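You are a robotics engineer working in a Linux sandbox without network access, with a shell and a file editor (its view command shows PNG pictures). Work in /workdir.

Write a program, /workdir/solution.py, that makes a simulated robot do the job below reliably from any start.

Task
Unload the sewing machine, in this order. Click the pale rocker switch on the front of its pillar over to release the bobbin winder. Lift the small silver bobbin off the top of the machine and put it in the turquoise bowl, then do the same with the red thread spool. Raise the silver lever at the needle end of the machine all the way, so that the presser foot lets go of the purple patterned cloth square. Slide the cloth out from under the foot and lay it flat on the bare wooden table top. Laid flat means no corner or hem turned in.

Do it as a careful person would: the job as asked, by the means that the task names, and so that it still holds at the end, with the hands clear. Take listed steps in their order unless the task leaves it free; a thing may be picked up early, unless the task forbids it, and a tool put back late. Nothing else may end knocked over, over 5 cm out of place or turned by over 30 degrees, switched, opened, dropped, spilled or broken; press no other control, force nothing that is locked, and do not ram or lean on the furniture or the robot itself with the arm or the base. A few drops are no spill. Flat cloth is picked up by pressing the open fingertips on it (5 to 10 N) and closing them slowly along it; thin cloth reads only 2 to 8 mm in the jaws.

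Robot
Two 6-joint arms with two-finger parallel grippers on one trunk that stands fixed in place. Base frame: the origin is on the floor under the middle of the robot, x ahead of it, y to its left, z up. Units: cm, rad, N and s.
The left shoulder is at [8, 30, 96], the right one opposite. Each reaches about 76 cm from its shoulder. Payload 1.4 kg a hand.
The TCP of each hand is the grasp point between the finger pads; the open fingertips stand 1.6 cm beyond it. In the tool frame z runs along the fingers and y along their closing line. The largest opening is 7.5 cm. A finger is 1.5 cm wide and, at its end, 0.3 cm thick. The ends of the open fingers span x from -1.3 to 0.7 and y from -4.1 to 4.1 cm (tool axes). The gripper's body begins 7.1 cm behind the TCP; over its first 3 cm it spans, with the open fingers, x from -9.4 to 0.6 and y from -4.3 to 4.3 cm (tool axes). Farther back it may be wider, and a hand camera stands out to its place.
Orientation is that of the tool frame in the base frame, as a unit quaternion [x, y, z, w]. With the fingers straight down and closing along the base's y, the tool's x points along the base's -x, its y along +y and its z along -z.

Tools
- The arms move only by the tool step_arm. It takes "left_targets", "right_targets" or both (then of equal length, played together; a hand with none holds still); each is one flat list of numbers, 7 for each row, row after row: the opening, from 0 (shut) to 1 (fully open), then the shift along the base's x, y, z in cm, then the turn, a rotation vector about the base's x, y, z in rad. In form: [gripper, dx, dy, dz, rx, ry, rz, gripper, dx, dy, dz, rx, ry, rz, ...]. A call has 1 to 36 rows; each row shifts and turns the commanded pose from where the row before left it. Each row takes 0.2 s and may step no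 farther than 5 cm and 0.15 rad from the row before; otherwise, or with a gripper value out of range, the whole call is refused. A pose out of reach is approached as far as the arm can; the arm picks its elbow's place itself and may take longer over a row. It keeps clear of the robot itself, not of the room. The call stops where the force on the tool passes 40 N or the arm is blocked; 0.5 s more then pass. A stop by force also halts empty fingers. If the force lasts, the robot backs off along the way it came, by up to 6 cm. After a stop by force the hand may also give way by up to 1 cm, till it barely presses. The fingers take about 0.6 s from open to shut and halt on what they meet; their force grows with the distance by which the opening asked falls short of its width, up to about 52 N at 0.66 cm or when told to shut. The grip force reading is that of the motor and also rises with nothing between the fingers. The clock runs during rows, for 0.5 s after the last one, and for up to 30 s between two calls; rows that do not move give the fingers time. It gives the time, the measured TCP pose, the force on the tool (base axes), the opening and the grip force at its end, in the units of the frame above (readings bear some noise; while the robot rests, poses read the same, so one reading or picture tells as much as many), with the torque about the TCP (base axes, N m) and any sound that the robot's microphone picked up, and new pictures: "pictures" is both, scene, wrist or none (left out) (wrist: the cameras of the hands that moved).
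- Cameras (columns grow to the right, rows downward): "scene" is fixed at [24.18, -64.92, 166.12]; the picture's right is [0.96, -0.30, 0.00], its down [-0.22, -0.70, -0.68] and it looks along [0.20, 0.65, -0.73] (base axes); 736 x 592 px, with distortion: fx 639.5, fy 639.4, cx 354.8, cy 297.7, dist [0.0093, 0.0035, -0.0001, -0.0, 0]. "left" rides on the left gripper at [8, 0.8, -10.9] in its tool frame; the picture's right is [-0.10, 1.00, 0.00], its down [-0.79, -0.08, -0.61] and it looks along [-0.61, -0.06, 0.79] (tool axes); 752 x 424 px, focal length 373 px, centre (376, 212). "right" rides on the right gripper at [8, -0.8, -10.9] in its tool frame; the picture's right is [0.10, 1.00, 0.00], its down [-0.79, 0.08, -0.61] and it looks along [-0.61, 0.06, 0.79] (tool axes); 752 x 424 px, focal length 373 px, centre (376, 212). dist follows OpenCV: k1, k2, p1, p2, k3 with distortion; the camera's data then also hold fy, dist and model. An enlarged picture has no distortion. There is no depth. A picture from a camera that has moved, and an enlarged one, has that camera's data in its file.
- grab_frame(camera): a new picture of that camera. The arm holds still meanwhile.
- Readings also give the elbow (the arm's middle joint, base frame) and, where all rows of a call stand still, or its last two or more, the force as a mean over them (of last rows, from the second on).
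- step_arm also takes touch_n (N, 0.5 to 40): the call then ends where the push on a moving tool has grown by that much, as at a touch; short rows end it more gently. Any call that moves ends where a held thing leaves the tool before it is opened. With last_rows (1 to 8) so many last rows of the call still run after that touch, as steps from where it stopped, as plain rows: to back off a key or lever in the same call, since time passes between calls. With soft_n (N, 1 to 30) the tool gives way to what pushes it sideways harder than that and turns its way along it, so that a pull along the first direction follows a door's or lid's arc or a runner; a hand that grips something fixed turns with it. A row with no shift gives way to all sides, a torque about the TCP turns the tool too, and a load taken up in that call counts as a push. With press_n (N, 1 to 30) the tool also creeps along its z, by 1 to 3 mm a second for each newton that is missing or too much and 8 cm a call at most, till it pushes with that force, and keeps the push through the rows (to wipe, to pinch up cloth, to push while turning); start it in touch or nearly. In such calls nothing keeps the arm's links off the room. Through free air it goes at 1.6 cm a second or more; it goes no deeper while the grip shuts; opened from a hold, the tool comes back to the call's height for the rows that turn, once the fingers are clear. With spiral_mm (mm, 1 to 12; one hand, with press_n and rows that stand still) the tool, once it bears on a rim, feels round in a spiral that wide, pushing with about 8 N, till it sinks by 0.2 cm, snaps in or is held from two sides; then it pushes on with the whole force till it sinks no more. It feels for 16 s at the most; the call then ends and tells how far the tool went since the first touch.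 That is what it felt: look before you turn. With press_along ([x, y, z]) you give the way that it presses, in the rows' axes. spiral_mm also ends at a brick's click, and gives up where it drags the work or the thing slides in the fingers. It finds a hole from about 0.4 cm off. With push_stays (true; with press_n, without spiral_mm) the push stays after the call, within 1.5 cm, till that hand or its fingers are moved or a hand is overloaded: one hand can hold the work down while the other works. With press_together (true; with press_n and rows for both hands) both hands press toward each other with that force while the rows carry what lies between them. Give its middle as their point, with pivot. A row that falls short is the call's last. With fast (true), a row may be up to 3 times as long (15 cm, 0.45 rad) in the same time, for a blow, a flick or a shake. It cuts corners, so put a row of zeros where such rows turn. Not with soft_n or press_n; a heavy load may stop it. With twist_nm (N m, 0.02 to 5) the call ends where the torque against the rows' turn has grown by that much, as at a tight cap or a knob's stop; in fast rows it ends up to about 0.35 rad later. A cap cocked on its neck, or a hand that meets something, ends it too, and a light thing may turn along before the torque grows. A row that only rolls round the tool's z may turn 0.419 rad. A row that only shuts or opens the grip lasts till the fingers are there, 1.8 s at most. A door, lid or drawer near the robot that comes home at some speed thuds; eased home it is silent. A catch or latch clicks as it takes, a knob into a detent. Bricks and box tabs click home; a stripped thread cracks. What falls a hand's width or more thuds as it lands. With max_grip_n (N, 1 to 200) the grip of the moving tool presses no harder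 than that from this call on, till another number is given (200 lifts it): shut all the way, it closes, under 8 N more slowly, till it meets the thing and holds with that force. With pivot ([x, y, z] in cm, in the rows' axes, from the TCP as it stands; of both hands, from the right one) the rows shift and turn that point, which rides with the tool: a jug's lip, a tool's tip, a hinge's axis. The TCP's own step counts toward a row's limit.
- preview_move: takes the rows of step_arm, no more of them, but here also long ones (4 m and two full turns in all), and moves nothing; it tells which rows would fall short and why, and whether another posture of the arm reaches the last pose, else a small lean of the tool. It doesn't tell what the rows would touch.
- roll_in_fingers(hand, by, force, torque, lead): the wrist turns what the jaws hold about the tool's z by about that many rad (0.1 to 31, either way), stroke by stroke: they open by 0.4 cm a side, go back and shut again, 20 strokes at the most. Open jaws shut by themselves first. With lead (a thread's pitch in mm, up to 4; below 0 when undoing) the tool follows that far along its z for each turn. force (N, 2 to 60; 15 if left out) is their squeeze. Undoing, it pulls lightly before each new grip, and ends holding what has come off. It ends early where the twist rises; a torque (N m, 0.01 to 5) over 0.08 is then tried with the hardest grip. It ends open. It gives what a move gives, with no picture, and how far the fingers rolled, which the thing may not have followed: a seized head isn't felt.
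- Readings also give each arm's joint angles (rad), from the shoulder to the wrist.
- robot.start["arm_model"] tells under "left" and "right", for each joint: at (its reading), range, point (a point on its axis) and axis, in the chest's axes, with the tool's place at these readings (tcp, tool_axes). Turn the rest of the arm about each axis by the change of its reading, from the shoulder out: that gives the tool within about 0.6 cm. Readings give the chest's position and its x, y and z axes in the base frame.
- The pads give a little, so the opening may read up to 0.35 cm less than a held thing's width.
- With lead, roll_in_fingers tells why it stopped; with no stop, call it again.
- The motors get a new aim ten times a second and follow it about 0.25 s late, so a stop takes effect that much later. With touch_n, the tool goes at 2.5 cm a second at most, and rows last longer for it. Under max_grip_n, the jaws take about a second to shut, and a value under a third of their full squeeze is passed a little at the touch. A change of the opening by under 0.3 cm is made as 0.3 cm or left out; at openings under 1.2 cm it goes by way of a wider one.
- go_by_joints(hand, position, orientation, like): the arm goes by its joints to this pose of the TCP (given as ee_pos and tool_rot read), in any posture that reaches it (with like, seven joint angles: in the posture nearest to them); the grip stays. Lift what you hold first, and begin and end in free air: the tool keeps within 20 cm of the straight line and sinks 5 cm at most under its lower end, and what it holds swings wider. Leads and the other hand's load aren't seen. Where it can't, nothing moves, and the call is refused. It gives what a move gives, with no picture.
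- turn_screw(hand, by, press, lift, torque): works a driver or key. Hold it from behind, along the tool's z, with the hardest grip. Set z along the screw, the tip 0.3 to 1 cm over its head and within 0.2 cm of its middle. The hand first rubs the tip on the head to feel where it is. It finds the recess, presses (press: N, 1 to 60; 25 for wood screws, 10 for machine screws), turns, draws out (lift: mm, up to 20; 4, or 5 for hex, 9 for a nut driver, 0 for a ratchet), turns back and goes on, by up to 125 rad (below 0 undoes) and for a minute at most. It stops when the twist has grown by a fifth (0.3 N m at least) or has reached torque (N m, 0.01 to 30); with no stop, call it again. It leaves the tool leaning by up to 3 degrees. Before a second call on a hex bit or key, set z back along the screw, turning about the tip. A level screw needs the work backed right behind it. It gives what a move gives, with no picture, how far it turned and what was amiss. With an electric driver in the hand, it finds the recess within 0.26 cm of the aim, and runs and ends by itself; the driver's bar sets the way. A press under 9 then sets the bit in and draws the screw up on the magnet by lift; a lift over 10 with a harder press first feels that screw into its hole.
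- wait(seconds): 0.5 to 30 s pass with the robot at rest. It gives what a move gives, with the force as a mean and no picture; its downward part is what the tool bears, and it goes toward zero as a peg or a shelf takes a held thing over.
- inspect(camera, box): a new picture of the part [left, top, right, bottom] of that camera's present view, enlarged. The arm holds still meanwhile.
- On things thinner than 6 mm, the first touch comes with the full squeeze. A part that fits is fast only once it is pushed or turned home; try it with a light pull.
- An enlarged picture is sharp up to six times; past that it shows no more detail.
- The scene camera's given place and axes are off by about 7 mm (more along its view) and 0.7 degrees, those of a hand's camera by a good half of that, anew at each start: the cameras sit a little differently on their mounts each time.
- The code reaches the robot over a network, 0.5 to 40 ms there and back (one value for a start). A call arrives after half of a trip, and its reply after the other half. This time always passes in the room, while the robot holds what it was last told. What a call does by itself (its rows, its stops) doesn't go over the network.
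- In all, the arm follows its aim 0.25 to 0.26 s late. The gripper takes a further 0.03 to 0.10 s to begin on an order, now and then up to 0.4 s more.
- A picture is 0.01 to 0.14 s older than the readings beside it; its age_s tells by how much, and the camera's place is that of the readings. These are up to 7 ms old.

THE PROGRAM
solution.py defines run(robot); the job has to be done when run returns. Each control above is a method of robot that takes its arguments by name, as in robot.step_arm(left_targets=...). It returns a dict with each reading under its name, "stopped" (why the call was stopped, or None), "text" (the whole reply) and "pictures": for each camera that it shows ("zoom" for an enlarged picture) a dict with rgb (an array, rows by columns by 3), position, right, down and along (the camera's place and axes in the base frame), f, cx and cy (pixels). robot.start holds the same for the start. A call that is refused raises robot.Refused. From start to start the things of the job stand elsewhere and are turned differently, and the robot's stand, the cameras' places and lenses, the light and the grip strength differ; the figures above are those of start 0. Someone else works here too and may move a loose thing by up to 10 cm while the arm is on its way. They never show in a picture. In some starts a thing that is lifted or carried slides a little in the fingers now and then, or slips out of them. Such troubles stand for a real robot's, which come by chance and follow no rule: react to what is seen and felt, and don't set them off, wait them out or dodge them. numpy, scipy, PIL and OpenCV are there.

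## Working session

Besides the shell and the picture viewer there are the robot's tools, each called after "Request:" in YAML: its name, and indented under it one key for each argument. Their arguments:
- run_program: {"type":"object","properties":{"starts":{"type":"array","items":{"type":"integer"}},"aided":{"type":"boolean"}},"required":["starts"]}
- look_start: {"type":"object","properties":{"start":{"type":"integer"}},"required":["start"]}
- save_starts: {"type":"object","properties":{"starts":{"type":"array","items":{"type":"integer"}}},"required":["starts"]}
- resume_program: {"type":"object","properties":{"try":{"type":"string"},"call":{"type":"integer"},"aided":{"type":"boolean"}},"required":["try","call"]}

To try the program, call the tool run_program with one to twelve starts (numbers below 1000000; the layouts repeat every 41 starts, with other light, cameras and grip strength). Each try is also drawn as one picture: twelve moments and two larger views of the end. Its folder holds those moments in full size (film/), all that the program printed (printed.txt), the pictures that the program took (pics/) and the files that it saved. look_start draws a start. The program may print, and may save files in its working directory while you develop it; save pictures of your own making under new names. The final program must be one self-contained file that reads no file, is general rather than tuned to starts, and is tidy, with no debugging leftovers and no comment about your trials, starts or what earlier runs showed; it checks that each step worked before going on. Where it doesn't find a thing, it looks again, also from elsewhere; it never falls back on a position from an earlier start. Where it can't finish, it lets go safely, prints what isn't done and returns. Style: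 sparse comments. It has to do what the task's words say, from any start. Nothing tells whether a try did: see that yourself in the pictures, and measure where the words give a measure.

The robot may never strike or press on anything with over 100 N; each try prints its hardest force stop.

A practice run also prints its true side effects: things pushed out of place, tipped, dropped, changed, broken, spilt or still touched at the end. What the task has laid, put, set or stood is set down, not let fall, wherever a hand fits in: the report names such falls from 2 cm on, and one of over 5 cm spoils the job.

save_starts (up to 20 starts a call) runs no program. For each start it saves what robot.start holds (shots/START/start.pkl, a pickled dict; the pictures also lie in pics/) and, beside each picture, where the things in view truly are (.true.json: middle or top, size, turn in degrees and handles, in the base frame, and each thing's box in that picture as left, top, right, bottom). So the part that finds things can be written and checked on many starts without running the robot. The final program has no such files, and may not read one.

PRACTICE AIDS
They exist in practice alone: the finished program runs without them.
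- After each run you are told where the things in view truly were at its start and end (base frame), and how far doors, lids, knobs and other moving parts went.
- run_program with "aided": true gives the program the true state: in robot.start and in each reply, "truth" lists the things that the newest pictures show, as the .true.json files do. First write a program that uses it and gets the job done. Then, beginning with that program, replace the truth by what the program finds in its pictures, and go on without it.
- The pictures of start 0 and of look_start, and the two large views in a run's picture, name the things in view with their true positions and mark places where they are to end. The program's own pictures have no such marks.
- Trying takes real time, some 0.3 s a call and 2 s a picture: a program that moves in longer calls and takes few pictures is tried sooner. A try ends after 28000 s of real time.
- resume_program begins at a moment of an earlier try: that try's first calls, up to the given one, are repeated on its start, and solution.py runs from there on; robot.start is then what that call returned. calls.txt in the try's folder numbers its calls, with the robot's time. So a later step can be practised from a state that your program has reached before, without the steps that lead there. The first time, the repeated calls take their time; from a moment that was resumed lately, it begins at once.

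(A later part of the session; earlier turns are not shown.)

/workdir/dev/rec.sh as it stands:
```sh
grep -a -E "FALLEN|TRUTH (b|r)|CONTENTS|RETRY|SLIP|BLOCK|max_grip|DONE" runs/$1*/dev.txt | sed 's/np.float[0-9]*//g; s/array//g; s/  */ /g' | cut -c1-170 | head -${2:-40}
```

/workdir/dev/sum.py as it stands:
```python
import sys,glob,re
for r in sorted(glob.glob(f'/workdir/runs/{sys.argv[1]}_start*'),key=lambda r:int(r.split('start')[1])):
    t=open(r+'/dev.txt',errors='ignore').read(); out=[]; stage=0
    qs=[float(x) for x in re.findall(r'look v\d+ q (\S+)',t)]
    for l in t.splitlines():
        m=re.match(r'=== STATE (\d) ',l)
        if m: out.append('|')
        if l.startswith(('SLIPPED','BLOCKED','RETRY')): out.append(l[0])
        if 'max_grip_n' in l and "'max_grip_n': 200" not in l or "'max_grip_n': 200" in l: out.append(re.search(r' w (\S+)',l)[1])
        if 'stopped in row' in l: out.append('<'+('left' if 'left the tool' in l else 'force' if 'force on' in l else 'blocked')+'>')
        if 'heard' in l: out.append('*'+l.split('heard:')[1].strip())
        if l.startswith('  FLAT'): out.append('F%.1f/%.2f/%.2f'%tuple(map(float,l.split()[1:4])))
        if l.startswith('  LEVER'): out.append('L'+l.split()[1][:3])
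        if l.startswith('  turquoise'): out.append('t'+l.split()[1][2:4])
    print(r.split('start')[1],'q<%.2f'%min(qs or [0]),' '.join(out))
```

Request:
run_program:
  starts: [123,124,127,129,131,146,150,153,163]

```text
start 123: the program ran to its end; ended at 180 s after 120 calls; force stops 0; side effects: none; picture: runs/054_start123/film.png
truly, at the start (base frame, cm): bobbin winder clutch middle [69.9, -15.0, 95.0], turned to 16.0 degrees (shut 0.0, open 16.0); bobbin middle [73.9, -13.1, 101.2], turned -135.0 degrees; turquoise bowl middle [60.3, -26.8, 78.5], turned -53.0 degrees; red thread spool middle [68.6, -7.8, 102.4], turned -135.0 degrees; presser foot lever middle [53.4, 9.1, 90.3], turned to 50.0 degrees (shut 0.0, open 50.0); unsewn pot holder middle [55.2, 3.2, 81.8], its own corners [[45.9, 3.6, 81.9], [54.7, -5.6, 81.8], [64.3, 2.8, 81.8], [55.5, 12.0, 81.8]], 100% lying open; mending table top [40.3, 21.9, 76.0], turned -45.0 degrees; iron heat dial middle [44.9, 35.7, 83.9], turned to 0.0 degrees (shut 0.0, open 270.0); iron middle [43.8, 36.8, 83.6], turned -45.0 degrees; presser foot middle [56.3, 5.4, 83.7], slid to 1.2 (shut 0.0, open 1.2); thread tension knob middle [52.8, 2.6, 94.5], turned to 0.0 degrees (shut 0.0, open 240.0); blue thread spool middle [70.7, -35.4, 78.2], turned -135.0 degrees; sewing machine middle [65.1, -4.2, 88.7], turned -45.0 degrees; thread drawer middle [69.6, -23.8, 62.8], slid to 0.0 (shut 0.0, open 32.8); sewing machine flywheel middle [77.4, -16.6, 96.5], turned to -0.0 degrees (shut 0.0, open 360.0); sewing machine crank middle [82.0, -21.2, 91.2], turned to -0.0 degrees (shut 0.0, open 360.0)
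truly, at the end (base frame, cm): bobbin winder clutch middle [69.9, -15.0, 95.1], turned to 0.0 degrees (shut 0.0, open 16.0); bobbin middle [58.8, -26.7, 77.0], turned -157.0 degrees; turquoise bowl middle [60.3, -26.8, 78.5], turned -53.0 degrees; red thread spool middle [61.0, -26.4, 78.5], turned -59.0 degrees; presser foot lever middle [52.8, 9.7, 92.0], turned to 0.0 degrees (shut 0.0, open 50.0); unsewn pot holder middle [37.4, 15.3, 76.4], its own corners [[29.7, 20.6, 76.5], [32.4, 8.2, 76.3], [44.8, 10.1, 76.3], [42.0, 22.4, 76.3]], 100% lying open; mending table top [40.3, 21.9, 76.0], turned -45.0 degrees; iron heat dial middle [44.9, 35.7, 83.9], turned to 0.0 degrees (shut 0.0, open 270.0); iron middle [43.8, 36.8, 83.6], turned -45.0 degrees; iron cord middle [32.4, 59.9, 80.9]; creased tea towel middle [1.6, 47.9, 77.5], its own corners [[-20.4, 51.4, 77.5], [3.3, 27.7, 77.5], [21.7, 43.7, 77.5], [-2.0, 67.4, 77.5]], 100% lying open; table ironing board middle [1.4, 48.1, 76.7], turned -45.0 degrees; thread tension knob middle [52.8, 2.6, 94.5], turned to 0.0 degrees (shut 0.0, open 240.0)
truly, parts that move: bobbin winder clutch turns from 0 (shut) to 16 (open) degrees: 16 at the start, 0 to 16 on the way, 0 at the end; presser foot lever turns from 0 (shut) to 50 (open) degrees: 50 at the start, -0 to 50 on the way, 0 at the end; iron heat dial turns from 0 (shut) to 270 (open) degrees: 0 at the start, 0 to 0 on the way, 0 at the end; presser foot slides from 0 (shut) to 12 (open) mm: 12 at the start, -0 to 12 on the way, 0 at the end; thread tension knob turns from 0 (shut) to 240 (open) degrees: 0 at the start, 0 to 0 on the way, 0 at the end; thread drawer slides from 0 (shut) to 328 (open) mm: 0 at the start, 0 to 0 on the way, 0 at the end;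 sewing machine flywheel turns from 0 (shut) to 360 (open) degrees: -0 at the start, -0 to -0 on the way, -0 at the end; sewing machine crank turns from 0 (shut) to 360 (open) degrees: -0 at the start, -0 to -0 on the way, -0 at the end

start 124: the program ran to its end; ended at 196 s after 134 calls; force stops 0; side effects: none; picture: runs/054_start124/film.png
truly, at the start (base frame, cm): bobbin winder clutch middle [76.9, -22.1, 95.0], turned to 16.0 degrees (shut 0.0, open 16.0); bobbin middle [81.0, -20.2, 101.2], turned -135.0 degrees; turquoise bowl middle [62.4, -30.5, 78.5], turned 69.0 degrees; red thread spool middle [75.7, -14.8, 102.4], turned -135.0 degrees; presser foot lever middle [60.4, 2.1, 90.3], turned to 50.0 degrees (shut 0.0, open 50.0); unsewn pot holder middle [62.3, -3.8, 81.8], its own corners [[52.9, -3.5, 81.9], [61.8, -12.7, 81.8], [71.4, -4.3, 81.8], [62.5, 5.0, 81.8]], 100% lying open; mending table top [47.4, 14.8, 76.0], turned -45.0 degrees; iron heat dial middle [52.0, 28.6, 83.9], turned to 0.0 degrees (shut 0.0, open 270.0); iron middle [50.9, 29.7, 83.6], turned -45.0 degrees; iron cord middle [39.4, 52.8, 80.9]; iron plug middle [41.6, 60.0, 99.0], turned -45.0 degrees; thread tension knob middle [59.9, -4.5, 94.5], turned to 0.0 degrees (shut 0.0, open 240.0); creased tea towel middle [8.7, 40.8, 77.5], its own corners [[-13.3, 44.4, 77.5], [10.4, 20.7, 77.5], [28.8, 36.6, 77.5], [5.0, 60.4, 77.5]], 100% lying open; table ironing board middle [8.5, 41.0, 76.7], turned -45.0 degrees; presser foot middle [63.4, -1.7, 83.7], slid to 1.2 (shut 0.0, open 1.2); stitch length knob middle [76.5, -22.5, 89.0], turned to 0.0 degrees (shut 0.0, open 180.0)
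truly, at the end (base frame, cm): bobbin winder clutch middle [76.9, -22.1, 95.1], turned to 0.0 degrees (shut 0.0, open 16.0); bobbin middle [63.7, -30.5, 77.4], turned -92.0 degrees; turquoise bowl middle [62.4, -30.5, 78.5], turned 69.0 degrees; red thread spool middle [61.2, -30.4, 79.0], turned -154.0 degrees; presser foot lever middle [59.9, 2.6, 92.0], turned to 0.0 degrees (shut 0.0, open 50.0); unsewn pot holder middle [44.9, 8.6, 76.4], its own corners [[37.4, 13.8, 76.7], [39.7, 1.6, 76.3], [52.1, 3.4, 76.3], [49.7, 15.8, 76.3]], 100% lying open; mending table top [47.4, 14.8, 76.0], turned -45.0 degrees; iron plug middle [41.6, 60.0, 99.0], turned -45.0 degrees; iron cord middle [39.4, 52.8, 80.9]; iron heat dial middle [52.0, 28.6, 83.9], turned to 0.0 degrees (shut 0.0, open 270.0); creased tea towel middle [8.7, 40.8, 77.5], its own corners [[-13.3, 44.4, 77.5], [10.4, 20.7, 77.5], [28.8, 36.6, 77.5], [5.0, 60.4, 77.5]], 100% lying open; table ironing board middle [8.5, 41.0, 76.7], turned -45.0 degrees; iron middle [50.9, 29.7, 83.6], turned -45.0 degrees
truly, parts that move: bobbin winder clutch turns from 0 (shut) to 16 (open) degrees: 16 at the start, -0 to 16 on the way, 0 at the end; presser foot lever turns from 0 (shut) to 50 (open) degrees: 50 at the start, -0 to 50 on the way, 0 at the end; iron heat dial turns from 0 (shut) to 270 (open) degrees: 0 at the start, 0 to 0 on the way, 0 at the end; thread tension knob turns from 0 (shut) to 240 (open) degrees: 0 at the start, 0 to 0 on the way, 0 at the end; presser foot slides from 0 (shut) to 12 (open) mm: 12 at the start, -0 to 12 on the way, 0 at the end; stitch length knob turns from 0 (shut) to 180 (open) degrees: 0 at the start, 0 to 0 on the way, 0 at the end; sewing machine flywheel turns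 from 0 (shut) to 360 (open) degrees: -0 at the start, -0 to -0 on the way, 0 at the end; sewing machine crank turns from 0 (shut) to 360 (open) degrees: -0 at the start, -0 to -0 on the way, 0 at the end

start 127: the program ran to its end; ended at 182 s after 127 calls; force stops 0; side effects: none; picture: runs/054_start127/film.png
truly, at the start (base frame, cm): bobbin winder clutch middle [62.8, -15.0, 95.0], turned to 16.0 degrees (shut 0.0, open 16.0); bobbin middle [66.8, -13.1, 101.2], turned -135.0 degrees; turquoise bowl middle [49.3, -24.8, 78.5], turned -119.0 degrees; red thread spool middle [61.5, -7.8, 102.4], turned -135.0 degrees; presser foot lever middle [46.3, 9.1, 90.3], turned to 50.0 degrees (shut 0.0, open 50.0); unsewn pot holder middle [48.2, 3.2, 81.8], its own corners [[38.8, 3.6, 81.9], [47.7, -5.6, 81.8], [57.2, 2.8, 81.8], [48.4, 12.0, 81.8]], 100% lying open; mending table top [33.2, 21.9, 76.0], turned -45.0 degrees; iron heat dial middle [37.8, 35.7, 83.9], turned to 0.0 degrees (shut 0.0, open 270.0); iron middle [36.8, 36.8, 83.6], turned -45.0 degrees; blue thread spool middle [63.6, -35.4, 78.2], turned -135.0 degrees; stitch length knob middle [62.4, -15.4, 89.0], turned to 0.0 degrees (shut 0.0, open 180.0); iron cord middle [25.3, 59.9, 80.9]; presser foot middle [49.2, 5.4, 83.7], slid to 1.2 (shut 0.0, open 1.2); thread tension knob middle [45.7, 2.6, 94.5], turned to 0.0 degrees (shut 0.0, open 240.0); sewing machine middle [58.0, -4.2, 88.7], turned -45.0 degrees; sewing machine flywheel middle [70.4, -16.6, 96.5], turned to -0.0 degrees (shut 0.0, open 360.0)
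truly, at the end (base frame, cm): bobbin winder clutch middle [62.8, -15.0, 95.1], turned to 0.0 degrees (shut 0.0, open 16.0); turquoise bowl middle [49.3, -24.9, 78.5], turned -119.0 degrees; red thread spool middle [50.3, -24.8, 79.0], turned -42.0 degrees; presser foot lever middle [45.8, 9.7, 92.0], turned to 0.0 degrees (shut 0.0, open 50.0); unsewn pot holder middle [30.7, 13.9, 76.4], its own corners [[24.0, 20.2, 77.2], [24.7, 8.1, 76.3], [37.3, 7.6, 76.3], [36.0, 20.2, 76.3]], 100% lying open; mending table top [33.2, 21.9, 76.0], turned -45.0 degrees; iron heat dial middle [37.8, 35.7, 83.9], turned to 0.0 degrees (shut 0.0, open 270.0); iron middle [36.8, 36.8, 83.6], turned -45.0 degrees; iron cord middle [25.3, 59.9, 80.9]; thread tension knob middle [45.7, 2.6, 94.5], turned to 0.0 degrees (shut 0.0, open 240.0)
truly, parts that move: bobbin winder clutch turns from 0 (shut) to 16 (open) degrees: 16 at the start, -0 to 16 on the way, 0 at the end; presser foot lever turns from 0 (shut) to 50 (open) degrees: 50 at the start, -0 to 50 on the way, 0 at the end; iron heat dial turns from 0 (shut) to 270 (open) degrees: 0 at the start, 0 to 0 on the way, 0 at the end; stitch length knob turns from 0 (shut) to 180 (open) degrees: 0 at the start, 0 to 0 on the way, 0 at the end; presser foot slides from 0 (shut) to 12 (open) mm: 12 at the start, 0 to 12 on the way, 0 at the end; thread tension knob turns from 0 (shut) to 240 (open) degrees: 0 at the start, 0 to 0 on the way, 0 at the end; sewing machine flywheel turns from 0 (shut) to 360 (open) degrees: -0 at the start, -0 to -0 on the way, 0 at the end; thread drawer slides from 0 (shut) to 328 (open) mm: 0 at the start, 0 to 0 on the way, 0 at the end

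start 129: the program ran to its end; ended at 187 s after 128 calls; force stops 0; side effects: none; picture: runs/054_start129/film.png
truly, at the start (base frame, cm): bobbin winder clutch middle [69.9, -7.9, 95.0], turned to 16.0 degrees (shut 0.0, open 16.0); bobbin middle [73.9, -6.0, 101.2], turned -135.0 degrees; turquoise bowl middle [47.4, -9.5, 78.5], turned 124.0 degrees; red thread spool middle [68.6, -0.7, 102.4], turned -135.0 degrees; presser foot lever middle [53.4, 16.2, 90.3], turned to 50.0 degrees (shut 0.0, open 50.0); unsewn pot holder middle [55.2, 10.3, 81.8], its own corners [[45.9, 10.7, 81.9], [54.7, 1.4, 81.8], [64.3, 9.9, 81.8], [55.5, 19.1, 81.8]], 100% lying open; mending table top [40.3, 29.0, 76.0], turned -45.0 degrees; iron heat dial middle [44.9, 42.8, 83.9], turned to 0.0 degrees (shut 0.0, open 270.0); iron middle [43.8, 43.8, 83.6], turned -45.0 degrees; presser foot middle [56.3, 12.5, 83.7], slid to 1.2 (shut 0.0, open 1.2); thread tension knob middle [52.8, 9.7, 94.5], turned to 0.0 degrees (shut 0.0, open 240.0); blue thread spool middle [70.7, -28.3, 78.2], turned -135.0 degrees; stitch length knob middle [69.4, -8.3, 89.0], turned to 0.0 degrees (shut 0.0, open 180.0); iron cord middle [32.4, 66.9, 80.9]; sewing machine middle [65.1, 2.8, 88.7], turned -45.0 degrees; thread drawer middle [69.6, -16.7, 62.8], slid to 0.0 (shut 0.0, open 32.8)
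truly, at the end (base frame, cm): bobbin winder clutch middle [69.9, -7.9, 95.1], turned to 0.0 degrees (shut 0.0, open 16.0); bobbin middle [46.5, -9.9, 77.4], turned -61.0 degrees; turquoise bowl middle [47.4, -9.5, 78.5], turned 124.0 degrees; red thread spool middle [48.6, -9.2, 79.0], turned -13.0 degrees; presser foot lever middle [52.8, 16.8, 92.0], turned to 0.0 degrees (shut 0.0, open 50.0); unsewn pot holder middle [37.3, 21.9, 76.4], its own corners [[29.3, 26.7, 76.7], [32.6, 15.1, 76.3], [45.0, 17.1, 76.3], [41.3, 29.2, 76.3]], 100% lying open; mending table top [40.3, 29.0, 76.0], turned -45.0 degrees; iron heat dial middle [44.9, 42.8, 83.9], turned to 0.0 degrees (shut 0.0, open 270.0); iron middle [43.8, 43.8, 83.6], turned -45.0 degrees; thread tension knob middle [52.8, 9.7, 94.5], turned to 0.0 degrees (shut 0.0, open 240.0); iron plug middle [34.5, 74.1, 99.0], turned -45.0 degrees; presser foot middle [56.3, 12.5, 84.9], slid to 0.0 (shut 0.0, open 1.2); iron cord middle [32.4, 66.9, 80.9]; creased tea towel middle [1.6, 54.9, 77.5], its own corners [[-20.4, 58.5, 77.5], [3.3, 34.8, 77.5], [21.7, 50.7, 77.5], [-2.0, 74.5, 77.5]], 100% lying open; table ironing board middle [1.4, 55.2, 76.7], turned -45.0 degrees
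truly, parts that move: bobbin winder clutch turns from 0 (shut) to 16 (open) degrees: 16 at the start, 0 to 16 on the way, 0 at the end; presser foot lever turns from 0 (shut) to 50 (open) degrees: 50 at the start, -0 to 50 on the way, 0 at the end; iron heat dial turns from 0 (shut) to 270 (open) degrees: 0 at the start, 0 to 0 on the way, 0 at the end; presser foot slides from 0 (shut) to 12 (open) mm: 12 at the start, 0 to 12 on the way, 0 at the end; thread tension knob turns from 0 (shut) to 240 (open) degrees: 0 at the start, 0 to 0 on the way, 0 at the end; stitch length knob turns from 0 (shut) to 180 (open) degrees: 0 at the start, 0 to 0 on the way, 0 at the end; thread drawer slides from 0 (shut) to 328 (open) mm: 0 at the start, 0 to 0 on the way, 0 at the end; sewing machine flywheel turns from 0 (shut) to 360 (open) degrees: -0 at the start, -0 to -0 on the way, -0 at the end

start 131: the program ran to its end; ended at 195 s after 131 calls; force stops 0; side effects: none; picture: runs/054_start131/film.png
truly, at the start (base frame, cm): bobbin winder clutch middle [62.8, -7.9, 95.0], turned to 16.0 degrees (shut 0.0, open 16.0); bobbin middle [66.8, -6.0, 101.2], turned -135.0 degrees; turquoise bowl middle [51.1, -19.8, 78.5], turned 33.0 degrees; red thread spool middle [61.5, -0.7, 102.4], turned -135.0 degrees; presser foot lever middle [46.3, 16.2, 90.3], turned to 50.0 degrees (shut 0.0, open 50.0); unsewn pot holder middle [48.2, 10.3, 81.8], its own corners [[38.8, 10.7, 81.9], [47.7, 1.4, 81.8], [57.2, 9.9, 81.8], [48.4, 19.1, 81.8]], 100% lying open; mending table top [33.2, 29.0, 76.0], turned -45.0 degrees; iron heat dial middle [37.8, 42.8, 83.9], turned to 0.0 degrees (shut 0.0, open 270.0); iron middle [36.8, 43.8, 83.6], turned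 -45.0 degrees; presser foot middle [49.2, 12.5, 83.7], slid to 1.2 (shut 0.0, open 1.2); blue thread spool middle [63.6, -28.3, 78.2], turned -135.0 degrees; sewing machine middle [58.0, 2.8, 88.7], turned -45.0 degrees; thread drawer middle [62.5, -16.7, 62.8], slid to 0.0 (shut 0.0, open 32.8); sewing machine flywheel middle [70.4, -9.5, 96.5], turned to -0.0 degrees (shut 0.0, open 360.0)
truly, at the end (base frame, cm): bobbin winder clutch middle [62.8, -7.9, 95.1], turned to 0.0 degrees (shut 0.0, open 16.0); turquoise bowl middle [51.1, -19.8, 78.5], turned 33.0 degrees; red thread spool middle [51.4, -20.1, 77.9], turned -74.0 degrees; presser foot lever middle [45.8, 16.8, 92.0], turned to 0.0 degrees (shut 0.0, open 50.0); unsewn pot holder middle [30.7, 22.7, 76.4], its own corners [[22.3, 26.5, 76.7], [26.4, 15.7, 76.3], [38.8, 18.4, 76.3], [34.0, 30.2, 76.3]], 100% lying open; mending table top [33.2, 29.0, 76.0], turned -45.0 degrees; iron heat dial middle [37.8, 42.8, 83.9], turned to 0.0 degrees (shut 0.0, open 270.0); iron middle [36.8, 43.8, 83.6], turned -45.0 degrees; thread tension knob middle [45.7, 9.7, 94.5], turned to 0.0 degrees (shut 0.0, open 240.0); iron cord middle [25.3, 66.9, 80.9]
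truly, parts that move: bobbin winder clutch turns from 0 (shut) to 16 (open) degrees: 16 at the start, -0 to 16 on the way, 0 at the end; presser foot lever turns from 0 (shut) to 50 (open) degrees: 50 at the start, -0 to 50 on the way, 0 at the end; iron heat dial turns from 0 (shut) to 270 (open) degrees: 0 at the start, 0 to 0 on the way, 0 at the end; presser foot slides from 0 (shut) to 12 (open) mm: 12 at the start, -0 to 12 on the way, 0 at the end; thread drawer slides from 0 (shut) to 328 (open) mm: 0 at the start, 0 to 0 on the way, 0 at the end; sewing machine flywheel turns from 0 (shut) to 360 (open) degrees: -0 at the start, -0 to -0 on the way, 0 at the end; thread tension knob turns from 0 (shut) to 240 (open) degrees: 0 at the start, 0 to 0 on the way, 0 at the end; stitch length knob turns from 0 (shut) to 180 (open) degrees: 0 at the start, 0 to 0 on the way, 0 at the end

start 146: the program ran to its end; ended at 185 s after 128 calls; force stops 0; side effects: none; picture: runs/054_start146/film.png
truly, at the start (base frame, cm): bobbin winder clutch middle [58.8, -30.0, 95.0], turned to 16.0 degrees (shut 0.0, open 16.0); bobbin middle [63.0, -31.5, 101.2], turned -180.0 degrees; turquoise bowl middle [44.0, -27.6, 78.5], turned -78.0 degrees; red thread spool middle [63.0, -24.0, 102.4], turned -180.0 degrees; presser foot lever middle [64.2, -1.3, 90.3], turned to 50.0 degrees (shut 0.0, open 50.0); unsewn pot holder middle [61.4, -6.8, 81.8], its own corners [[55.0, 0.1, 81.9], [54.7, -12.7, 81.8], [67.4, -13.5, 81.8], [67.7, -0.7, 81.8]], 100% lying open; mending table top [64.0, 17.0, 76.0], turned -90.0 degrees; stitch length knob middle [58.2, -30.0, 89.0], turned to 0.0 degrees (shut 0.0, open 180.0); blue thread spool middle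 [45.0, -45.0, 78.2], turned -180.0 degrees; sewing machine flywheel middle [63.0, -36.5, 96.5], turned to -0.0 degrees (shut 0.0, open 360.0); sewing machine middle [63.0, -19.0, 88.7], turned -90.0 degrees; thread drawer middle [52.4, -36.0, 62.8], slid to 0.0 (shut 0.0, open 32.8); thread tension knob middle [59.2, -5.5, 94.5], turned to 0.0 degrees (shut 0.0, open 240.0); presser foot middle [63.6, -6.0, 83.7], slid to 1.2 (shut 0.0, open 1.2); creased tea towel middle [55.0, 62.7, 77.5], its own corners [[42.0, 80.8, 77.5], [42.0, 47.2, 77.5], [66.2, 45.5, 77.5], [66.3, 79.1, 77.5]], 100% lying open; table ironing board middle [55.0, 63.0, 76.7], turned -90.0 degrees
truly, at the end (base frame, cm): bobbin winder clutch middle [58.8, -30.0, 95.1], turned to 0.0 degrees (shut 0.0, open 16.0); bobbin middle [44.3, -27.6, 77.4], turned -87.0 degrees; turquoise bowl middle [44.0, -27.6, 78.5], turned -78.0 degrees; red thread spool middle [44.0, -27.7, 79.7], turned -86.0 degrees; presser foot lever middle [64.2, -0.5, 92.0], turned to 0.0 degrees (shut 0.0, open 50.0); unsewn pot holder middle [57.4, 13.3, 76.4], its own corners [[55.8, 22.3, 76.8], [48.8, 12.1, 76.3], [58.7, 4.4, 76.3], [65.9, 14.8, 76.3]], 100% lying open; mending table top [64.0, 17.0, 76.0], turned -90.0 degrees; blue thread spool middle [45.0, -45.0, 78.2], turned -180.0 degrees; sewing machine crank middle [63.0, -43.0, 91.2], turned to -0.0 degrees (shut 0.0, open 360.0); sewing machine flywheel middle [63.0, -36.5, 96.5], turned to -0.0 degrees (shut 0.0, open 360.0); stitch length knob middle [58.2, -30.0, 89.0], turned to 0.0 degrees (shut 0.0, open 180.0)
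truly, parts that move: bobbin winder clutch turns from 0 (shut) to 16 (open) degrees: 16 at the start, -0 to 16 on the way, 0 at the end; presser foot lever turns from 0 (shut) to 50 (open) degrees: 50 at the start, -0 to 50 on the way, 0 at the end; stitch length knob turns from 0 (shut) to 180 (open) degrees: 0 at the start, 0 to 0 on the way, 0 at the end; sewing machine flywheel turns from 0 (shut) to 360 (open) degrees: -0 at the start, -0 to -0 on the way, -0 at the end; thread drawer slides from 0 (shut) to 328 (open) mm: 0 at the start, 0 to 0 on the way, 0 at the end; thread tension knob turns from 0 (shut) to 240 (open) degrees: 0 at the start, 0 to 0 on the way, 0 at the end; presser foot slides from 0 (shut) to 12 (open) mm: 12 at the start, 0 to 12 on the way, 0 at the end; button drawer slides from 0 (shut) to 328 (open) mm: 0 at the start, 0 to 0 on the way, 0 at the end

start 150: the program ran to its end; ended at 177 s after 126 calls; force stops 0; side effects: none; picture: runs/054_start150/film.png
truly, at the start (base frame, cm): bobbin winder clutch middle [69.9, -22.1, 95.0], turned to 16.0 degrees (shut 0.0, open 16.0); bobbin middle [73.9, -20.2, 101.2], turned -135.0 degrees; turquoise bowl middle [61.8, -33.9, 78.5], turned 144.0 degrees; red thread spool middle [68.6, -14.8, 102.4], turned -135.0 degrees; presser foot lever middle [53.4, 2.1, 90.3], turned to 50.0 degrees (shut 0.0, open 50.0); unsewn pot holder middle [55.2, -3.8, 81.8], its own corners [[45.9, -3.5, 81.9], [54.7, -12.7, 81.8], [64.3, -4.3, 81.8], [55.5, 5.0, 81.8]], 100% lying open; mending table top [40.3, 14.8, 76.0], turned -45.0 degrees; iron heat dial middle [44.9, 28.6, 83.9], turned to 0.0 degrees (shut 0.0, open 270.0); iron middle [43.8, 29.7, 83.6], turned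 -45.0 degrees; iron cord middle [32.4, 52.8, 80.9]; thread tension knob middle [52.8, -4.5, 94.5], turned to 0.0 degrees (shut 0.0, open 240.0); stitch length knob middle [69.4, -22.5, 89.0], turned to 0.0 degrees (shut 0.0, open 180.0); sewing machine middle [65.1, -11.3, 88.7], turned -45.0 degrees; presser foot middle [56.3, -1.7, 83.7], slid to 1.2 (shut 0.0, open 1.2); table ironing board middle [1.4, 41.0, 76.7], turned -45.0 degrees; blue thread spool middle [70.7, -42.4, 78.2], turned -135.0 degrees
truly, at the end (base frame, cm): bobbin winder clutch middle [69.9, -22.1, 95.1], turned to 0.0 degrees (shut 0.0, open 16.0); bobbin middle [63.1, -34.2, 77.4], turned -92.0 degrees; turquoise bowl middle [61.8, -33.9, 78.5], turned 144.0 degrees; red thread spool middle [60.6, -34.1, 79.0], turned -159.0 degrees; presser foot lever middle [52.8, 2.6, 92.0], turned to 0.0 degrees (shut 0.0, open 50.0); unsewn pot holder middle [37.1, 8.3, 76.4], its own corners [[29.6, 13.6, 76.4], [31.9, 1.3, 76.3], [44.3, 3.1, 76.3], [41.9, 15.4, 76.3]], 100% lying open; mending table top [40.3, 14.8, 76.0], turned -45.0 degrees; iron heat dial middle [44.9, 28.6, 83.9], turned to 0.0 degrees (shut 0.0, open 270.0); iron cord middle [32.4, 52.8, 80.9]; iron middle [43.8, 29.7, 83.6], turned -45.0 degrees; table ironing board middle [1.4, 41.0, 76.7], turned -45.0 degrees
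truly, parts that move: bobbin winder clutch turns from 0 (shut) to 16 (open) degrees: 16 at the start, -0 to 16 on the way, 0 at the end; presser foot lever turns from 0 (shut) to 50 (open) degrees: 50 at the start, -0 to 50 on the way, 0 at the end; iron heat dial turns from 0 (shut) to 270 (open) degrees: 0 at the start, 0 to 0 on the way, 0 at the end; thread tension knob turns from 0 (shut) to 240 (open) degrees: 0 at the start, 0 to 0 on the way, 0 at the end; stitch length knob turns from 0 (shut) to 180 (open) degrees: 0 at the start, 0 to 0 on the way, 0 at the end; presser foot slides from 0 (shut) to 12 (open) mm: 12 at the start, 0 to 12 on the way, 0 at the end; sewing machine flywheel turns from 0 (shut) to 360 (open) degrees: -0 at the start, -0 to -0 on the way, -0 at the end; sewing machine crank turns from 0 (shut) to 360 (open) degrees: -0 at the start, -0 to -0 on the way, -0 at the end

start 153: the program ran to its end; ended at 180 s after 125 calls; force stops 0; side effects: none; picture: runs/054_start153/film.png
truly, at the start (base frame, cm): bobbin winder clutch middle [48.8, -50.0, 95.0], turned to 16.0 degrees (shut 0.0, open 16.0); bobbin middle [53.0, -51.5, 101.2], turned -180.0 degrees; turquoise bowl middle [32.2, -49.4, 78.5], turned -97.0 degrees; red thread spool middle [53.0, -44.0, 102.4], turned -180.0 degrees; presser foot lever middle [54.2, -21.3, 90.3], turned to 50.0 degrees (shut 0.0, open 50.0); unsewn pot holder middle [51.4, -26.8, 81.8], its own corners [[45.0, -19.9, 81.9], [44.7, -32.7, 81.8], [57.4, -33.5, 81.8], [57.7, -20.7, 81.8]], 100% lying open; mending table top [54.0, -3.0, 76.0], turned -90.0 degrees; creased tea towel middle [45.0, 42.7, 77.5], its own corners [[32.0, 60.8, 77.5], [32.0, 27.2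, 77.5], [56.2, 25.5, 77.5], [56.3, 59.1, 77.5]], 100% lying open; table ironing board middle [45.0, 43.0, 76.7], turned -90.0 degrees; blue thread spool middle [35.0, -65.0, 78.2], turned -180.0 degrees; stitch length knob middle [48.2, -50.0, 89.0], turned to 0.0 degrees (shut 0.0, open 180.0); sewing machine crank middle [53.0, -63.0, 91.2], turned to -0.0 degrees (shut 0.0, open 360.0); thread drawer middle [42.4, -56.0, 62.8], slid to 0.0 (shut 0.0, open 32.8); iron cord middle [75.2, 29.4, 80.9]; sewing machine flywheel middle [53.0, -56.5, 96.5], turned to -0.0 degrees (shut 0.0, open 360.0); iron heat dial middle [67.0, 3.5, 83.9], turned to 0.0 degrees (shut 0.0, open 270.0)
truly, at the end (base frame, cm): bobbin winder clutch middle [48.8, -50.0, 95.1], turned to 0.0 degrees (shut 0.0, open 16.0); bobbin middle [33.0, -47.7, 77.4], turned -120.0 degrees; turquoise bowl middle [32.2, -49.4, 78.5], turned -97.0 degrees; red thread spool middle [32.0, -49.9, 77.9], turned -120.0 degrees; presser foot lever middle [54.2, -20.5, 92.0], turned to 0.0 degrees (shut 0.0, open 50.0); unsewn pot holder middle [47.5, -5.7, 76.4], its own corners [[44.8, 2.9, 76.7], [39.1, -8.2, 76.3], [50.2, -14.2, 76.3], [55.7, -3.1, 76.3]], 100% lying open; mending table top [54.0, -3.0, 76.0], turned -90.0 degrees; stitch length knob middle [48.2, -50.0, 89.0], turned to 0.0 degrees (shut 0.0, open 180.0); sewing machine flywheel middle [53.0, -56.5, 96.5], turned to -0.0 degrees (shut 0.0, open 360.0); blue thread spool middle [35.0, -65.0, 78.2], turned -180.0 degrees; sewing machine crank middle [53.0, -63.0, 91.2], turned to -0.0 degrees (shut 0.0, open 360.0); creased tea towel middle [45.0, 42.7, 77.5], its own corners [[32.0, 60.8, 77.5], [32.0, 27.2, 77.5], [56.2, 25.5, 77.5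], [56.3, 59.1, 77.5]], 100% lying open; table ironing board middle [45.0, 43.0, 76.7], turned -90.0 degrees; thread tension knob middle [49.2, -25.5, 94.5], turned to 0.0 degrees (shut 0.0, open 240.0); sewing machine middle [53.0, -39.0, 88.7], turned -90.0 degrees; presser foot middle [53.6, -26.0, 84.9], slid to 0.0 (shut 0.0, open 1.2)
truly, parts that move: bobbin winder clutch turns from 0 (shut) to 16 (open) degrees: 16 at the start, -0 to 16 on the way, 0 at the end; presser foot lever turns from 0 (shut) to 50 (open) degrees: 50 at the start, -0 to 50 on the way, 0 at the end; stitch length knob turns from 0 (shut) to 180 (open) degrees: 0 at the start, 0 to 0 on the way, 0 at the end; sewing machine crank turns from 0 (shut) to 360 (open) degrees: -0 at the start, -0 to -0 on the way, -0 at the end; thread drawer slides from 0 (shut) to 328 (open) mm: 0 at the start, 0 to 0 on the way, 0 at the end; sewing machine flywheel turns from 0 (shut) to 360 (open) degrees: -0 at the start, -0 to -0 on the way, -0 at the end; iron heat dial turns from 0 (shut) to 270 (open) degrees: 0 at the start, 0 to 0 on the way, 0 at the end; thread tension knob turns from 0 (shut) to 240 (open) degrees: 0 at the start, 0 to 0 on the way, 0 at the end

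start 163: the program ran to its end; ended at 193 s after 136 calls; force stops 0; side effects: none; picture: runs/054_start163/film.png
truly, at the start (base frame, cm): bobbin winder clutch middle [76.9, -15.0, 95.0], turned to 16.0 degrees (shut 0.0, open 16.0); bobbin middle [81.0, -13.1, 101.2], turned -135.0 degrees; turquoise bowl middle [61.9, -19.6, 78.5], turned 35.0 degrees; red thread spool middle [75.7, -7.8, 102.4], turned -135.0 degrees; presser foot lever middle [60.4, 9.1, 90.3], turned to 50.0 degrees (shut 0.0, open 50.0); unsewn pot holder middle [62.3, 3.2, 81.8], its own corners [[52.9, 3.6, 81.9], [61.8, -5.6, 81.8], [71.4, 2.8, 81.8], [62.5, 12.0, 81.8]], 100% lying open; mending table top [47.4, 21.9, 76.0], turned -45.0 degrees; iron heat dial middle [52.0, 35.7, 83.9], turned to 0.0 degrees (shut 0.0, open 270.0); iron middle [50.9, 36.8, 83.6], turned -45.0 degrees; iron cord middle [39.4, 59.9, 80.9]; presser foot middle [63.4, 5.4, 83.7], slid to 1.2 (shut 0.0, open 1.2); thread tension knob middle [59.9, 2.6, 94.5], turned to 0.0 degrees (shut 0.0, open 240.0); creased tea towel middle [8.7, 47.9, 77.5], its own corners [[-13.3, 51.4, 77.5], [10.4, 27.7, 77.5], [28.8, 43.7, 77.5], [5.0, 67.4, 77.5]], 100% lying open; iron plug middle [41.6, 67.0, 99.0], turned -45.0 degrees; table ironing board middle [8.5, 48.1, 76.7], turned -45.0 degrees; stitch length knob middle [76.5, -15.4, 89.0], turned to 0.0 degrees (shut 0.0, open 180.0)
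truly, at the end (base frame, cm): bobbin winder clutch middle [76.9, -15.0, 95.1], turned to 0.0 degrees (shut 0.0, open 16.0); bobbin middle [62.7, -18.1, 77.4], turned -89.0 degrees; turquoise bowl middle [61.9, -19.6, 78.5], turned 35.0 degrees; red thread spool middle [61.7, -20.3, 77.9], turned -90.0 degrees; presser foot lever middle [59.9, 9.7, 92.0], turned to 0.0 degrees (shut 0.0, open 50.0); unsewn pot holder middle [44.5, 15.4, 76.4], its own corners [[37.0, 20.9, 76.9], [39.3, 8.4, 76.3], [51.7, 10.0, 76.3], [49.3, 22.4, 76.3]], 100% lying open; mending table top [47.4, 21.9, 76.0], turned -45.0 degrees; iron heat dial middle [52.0, 35.7, 83.9], turned to 0.0 degrees (shut 0.0, open 270.0); iron plug middle [41.6, 67.0, 99.0], turned -45.0 degrees; creased tea towel middle [8.7, 47.9, 77.5], its own corners [[-13.3, 51.4, 77.5], [10.4, 27.7, 77.5], [28.8, 43.7, 77.5], [5.0, 67.4, 77.5]], 100% lying open; iron middle [50.9, 36.8, 83.6], turned -45.0 degrees; table ironing board middle [8.5, 48.1, 76.7], turned -45.0 degrees; iron cord middle [39.4, 59.9, 80.9]
truly, parts that move: bobbin winder clutch turns from 0 (shut) to 16 (open) degrees: 16 at the start, -0 to 16 on the way, 0 at the end; presser foot lever turns from 0 (shut) to 50 (open) degrees: 50 at the start, -0 to 50 on the way, 0 at the end; iron heat dial turns from 0 (shut) to 270 (open) degrees: 0 at the start, 0 to 0 on the way, 0 at the end; presser foot slides from 0 (shut) to 12 (open) mm: 12 at the start, 0 to 12 on the way, 0 at the end; thread tension knob turns from 0 (shut) to 240 (open) degrees: 0 at the start, 0 to 0 on the way, 0 at the end; stitch length knob turns from 0 (shut) to 180 (open) degrees: 0 at the start, 0 to 0 on the way, 0 at the end; sewing machine flywheel turns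 from 0 (shut) to 360 (open) degrees: -0 at the start, -0 to -0 on the way, -0 at the end; sewing machine crank turns from 0 (shut) to 360 (open) degrees: -0 at the start, -0 to -0 on the way, -0 at the end
```

```bash
cd /workdir && python3 dev/sum.py 054; for s in 123 124 127 129 131 146 150 153 163; do echo -n "$s: "; grep -a "chose" runs/054_start$s/dev.txt | awk '{print $2}' | sort -n | head -4 | tr '\n' ' '; grep -a CONTENTS runs/054_start$s/dev.txt | sed 's/np.float[0-9]*//g' | tr -d '\n' | cut -c1-150; echo; cat runs/054_start$s/printed.txt; done; ls runs/054_start146/film; grep -a -B1 CONTENTS runs/054_start146/dev.txt | cut -c1-100; grep -a "look v" runs/054_start146/dev.txt | awk '{print $2}' | tr '\n' ' '; cat dev/sheet.py dev/snaps.sh
```

```text
123 q<0.60 | | *click | 2.01 t96 t91 t80 t90 | 2.85 t90 t86 t87 t80 | 0.99 L0.0 | 0.38 R F0.7/0.94/1.10 |
124 q<0.50 | | *click | 1.94 t96 t94 t88 t96 | 2.87 t96 t93 t90 t80 | 0.97 L0.0 | 0.38 R F0.7/0.93/1.10 |
127 q<0.55 | | *click | 1.96 t95 t95 t89 t94 | 2.88 t92 t93 t93 t84 | 0.96 L0.0 | 0.4 R F0.7/0.91/1.10 |
129 q<0.54 | | *click | 1.96 t97 t95 t89 t97 | 2.87 t96 t94 t91 t79 | 0.98 L0.0 | 0.38 R F0.7/0.90/1.12 |
131 q<0.51 | | *click | 1.97 t96 t95 t89 t95 | 2.87 t93 t98 t92 t82 | 0.97 L0.0 | 0.54 R F0.7/0.89/1.11 |
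146 q<0.52 | | *click | 2.0 t93 t94 t92 t94 | 2.86 t92 t93 t91 t77 | 0.96 L0.0 | 0.42 R F0.7/0.95/1.10 |
150 q<0.53 | | *click | 1.98 t93 t93 t85 t95 | 2.85 t94 t92 t82 t76 | 0.97 L0.0 | 0.39 R F0.7/0.92/1.10 |
153 q<0.49 | | *click | 1.96 t94 t93 t89 t94 | 2.83 t94 t92 t89 t79 | 0.98 L0.0 | 0.38 <blocked> R F0.7/0.92/1.11 |
163 q<0.55 | | *click | 1.91 t91 t88 t79 t93 | 2.86 t85 t86 t78 t82 | 0.97 L0.0 | 0.42 R F0.7/0.92/1.10 |
123: 0.16 0.24 0.30 0.31   CONTENTS ((0.7045586984920591), (2.70574296371376))  CONTENTS ((2.1714614982778495), (15.635888589157245))

124: 0.16 0.19 0.20 0.27   CONTENTS ((0.8348188726497799), (0.0))  CONTENTS ((1.1992731378113108), (10.88639295018233))

127: 0.16 0.18 0.25 0.33   CONTENTS ((0.6590968487774755), (0.0))  CONTENTS ((0.8296131764594411), (12.522305783201716))

129: 0.16 0.32 0.32 0.34   CONTENTS ((0.8287776178879076), (0.0))  CONTENTS ((0.9649588994003633), (11.565802247821715))

131: 0.14 0.18 0.20 0.23   CONTENTS ((0.8333645054750646), (0.0))  CONTENTS ((1.2050724653993585), (11.612373584250301))

146: 0.10 0.16 0.34 0.41   CONTENTS ((0.8038871825943088), (0.0))  CONTENTS ((0.414428474556102), (12.715879741970804))

150: 0.16 0.25 0.29 0.29   CONTENTS ((0.8910252705927446), (0.8115575071977462))  CONTENTS ((1.1789408215892738), (18.719792271763673))

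153: 0.16 0.23 0.24 0.25   CONTENTS ((0.8463917212721661), (0.050690084659533216))  CONTENTS ((1.7143999294372494), (12.289252336081772))

163: 0.16 0.17 0.18 0.24   CONTENTS ((1.0288474076173442), (0.0))  CONTENTS ((1.2002592075881506), (11.583782917963411))

00_0s.png
01_15s.png
02_29s.png
03_47s.png
04_62s.png
05_75s.png
06_94s.png
07_105s.png
08_124s.png
09_149s.png
10_166s.png
11_185s.png
  bowl after [  8.52 -19.04   0.  ]
  CONTENTS (np.float64(0.8038871825943088), np.float64(0.0))
--
  bowl after [  8.5  -19.06   0.  ]
  CONTENTS (np.float64(0.414428474556102), np.float64(12.715879741970804))
v6 v7 v8 v9 v10 v11 v12 v13 v14 v15 v16 v17 v18 v19 v20 v21 v22 v23 v24 v25 v26 v27 v28 v29 v30 v31 v36 v38 v39 v40 import sys,glob,cv2,numpy as np
run=sys.argv[1]; ids=[]
for a in sys.argv[2].split(','):
    ids+=list(range(int(a.split('-')[0]),int(a.split('-')[1])+1)) if '-' in a else [int(a)]
cols=int(sys.argv[3]) if len(sys.argv)>3 else 3
sc=float(sys.argv[4]) if len(sys.argv)>4 else 0.66
d=sorted(glob.glob(f'/workdir/runs/{run}*'),key=len)[0]
ims=[cv2.imread(f'{d}/v{i:03d}.jpg') for i in ids]
ims=[cv2.resize(i,None,fx=sc,fy=sc,interpolation=cv2.INTER_AREA) for i in ims if i is not None]
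w=max(i.shape[1] for i in ims); rows=[]
for k in range(0,len(ims),cols):
    h=max(i.shape[0] for i in ims[k:k+cols]); r=np.zeros((h,w*cols,3),np.uint8)
    for j,i in enumerate(ims[k:k+cols]): r[:i.shape[0],j*w:j*w+i.shape[1]]=i
    rows.append(r)
cv2.imwrite('/workdir/view/a.png',np.concatenate(rows))
#!/bin/bash
d=$(ls -d /workdir/runs/* | tail -1); echo $d
grep -a -E "TRUTH unsewn|FLAT|max_grip|slack|CLOTH" $d/dev.txt | cut -c1-170
ids=$(python3 - $d <<'P'
import pickle,glob,sys
print(','.join(f[-7:-4] for f in sorted(glob.glob(sys.argv[1]+'/v*.pkl')) if (lambda n: not n.startswith(('q','mount','scene')))(pickle.load(open(f,'rb'))['name'])))
P
)
python3 /workdir/dev/sheet.py $(basename $d) $ids ${1:-4} ${2:-0.5}
```

View /workdir/runs/054_start127/film.png

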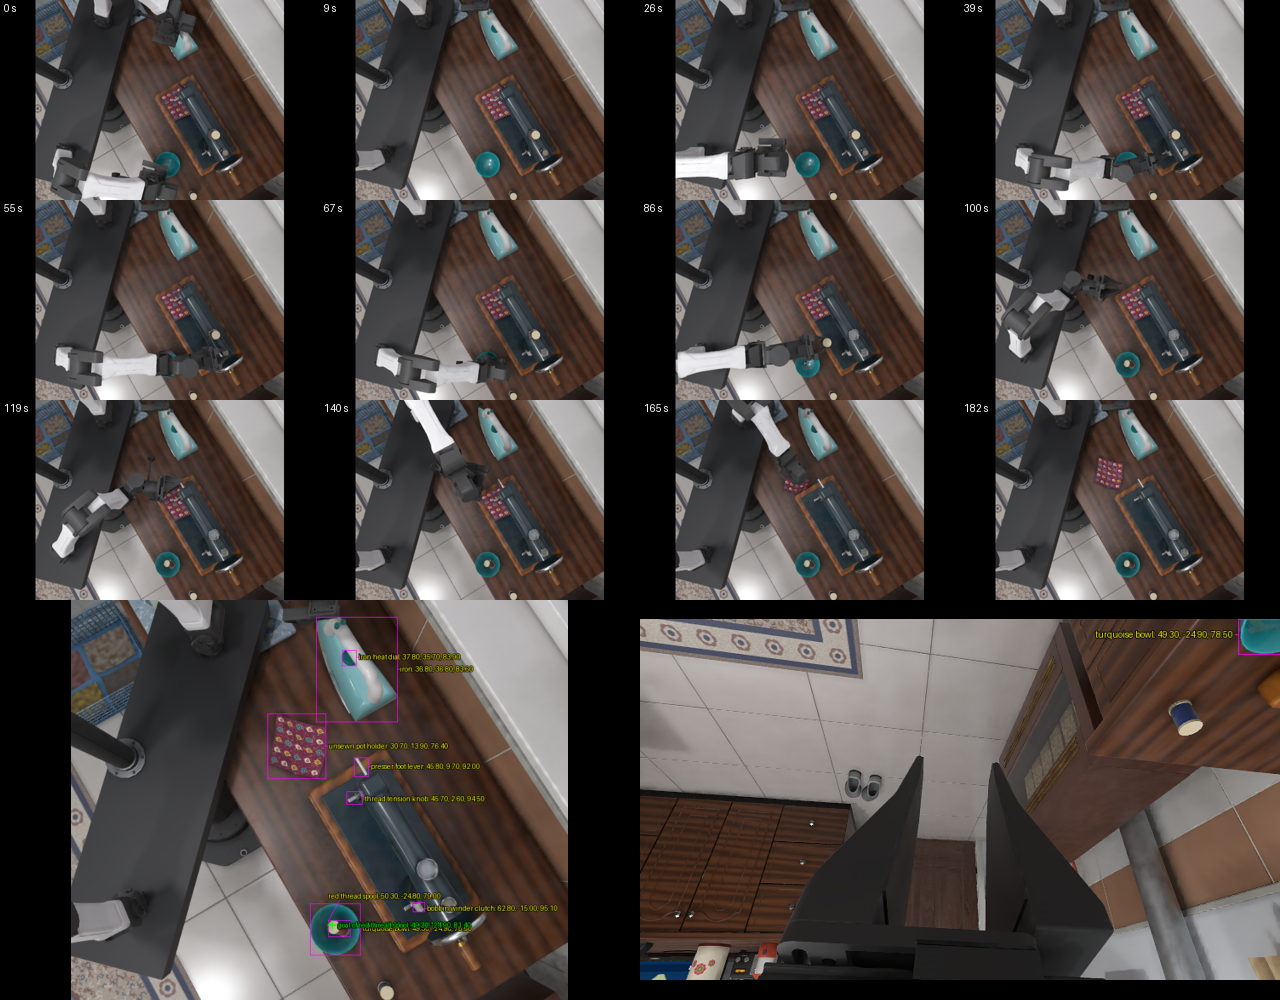

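```bash
cd /workdir && python3 - <<'E'
import cv2,numpy as np,re,glob
ims=[]
for s in (123,124,127,129,131,146,150,153,163):
    d=f'runs/054_start{s}'; L=open(d+'/dev.txt',errors='ignore').read().splitlines()
    i=[k for k,l in enumerate(L) if 'CONTENTS' in l][-1]
    v=[re.search(r'look v(\d+)',l)[1] for l in L[:i] if 'look v' in l][-1]
    im=cv2.imread(f'{d}/v{int(v):03d}.jpg')
    t=(im[...,1].astype(int)>im[...,2]*1.5+10); ys,xs=np.nonzero(t); cx,cy=int(np.median(xs)),int(np.median(ys))
    p=cv2.copyMakeBorder(im,140,140,140,140,0)[cy:cy+280,cx:cx+280].copy(); cv2.putText(p,str(s),(4,20),0,0.7,(0,255,255),2); ims.append(p)
ims.append(ims[0]*0)
cv2.imwrite('view/a.png',np.concatenate([np.concatenate(ims[:5],1),np.concatenate(ims[5:],1)]))
E
grep -a -n "blocked" runs/054_start153/dev.txt | cut -c1-260
```

```text
204:t155.0 l 14 d [0. 0. 0.] 0 {'max_grip_n': 200} -> [-15.69  -5.82   7.49] pitch 24 w 0.38 g 59.9 F [ 0.79  1.51 -0.2 ] stopped in row 14 (left hand): the arm was blocked; the commanded pose is now the measured one
```

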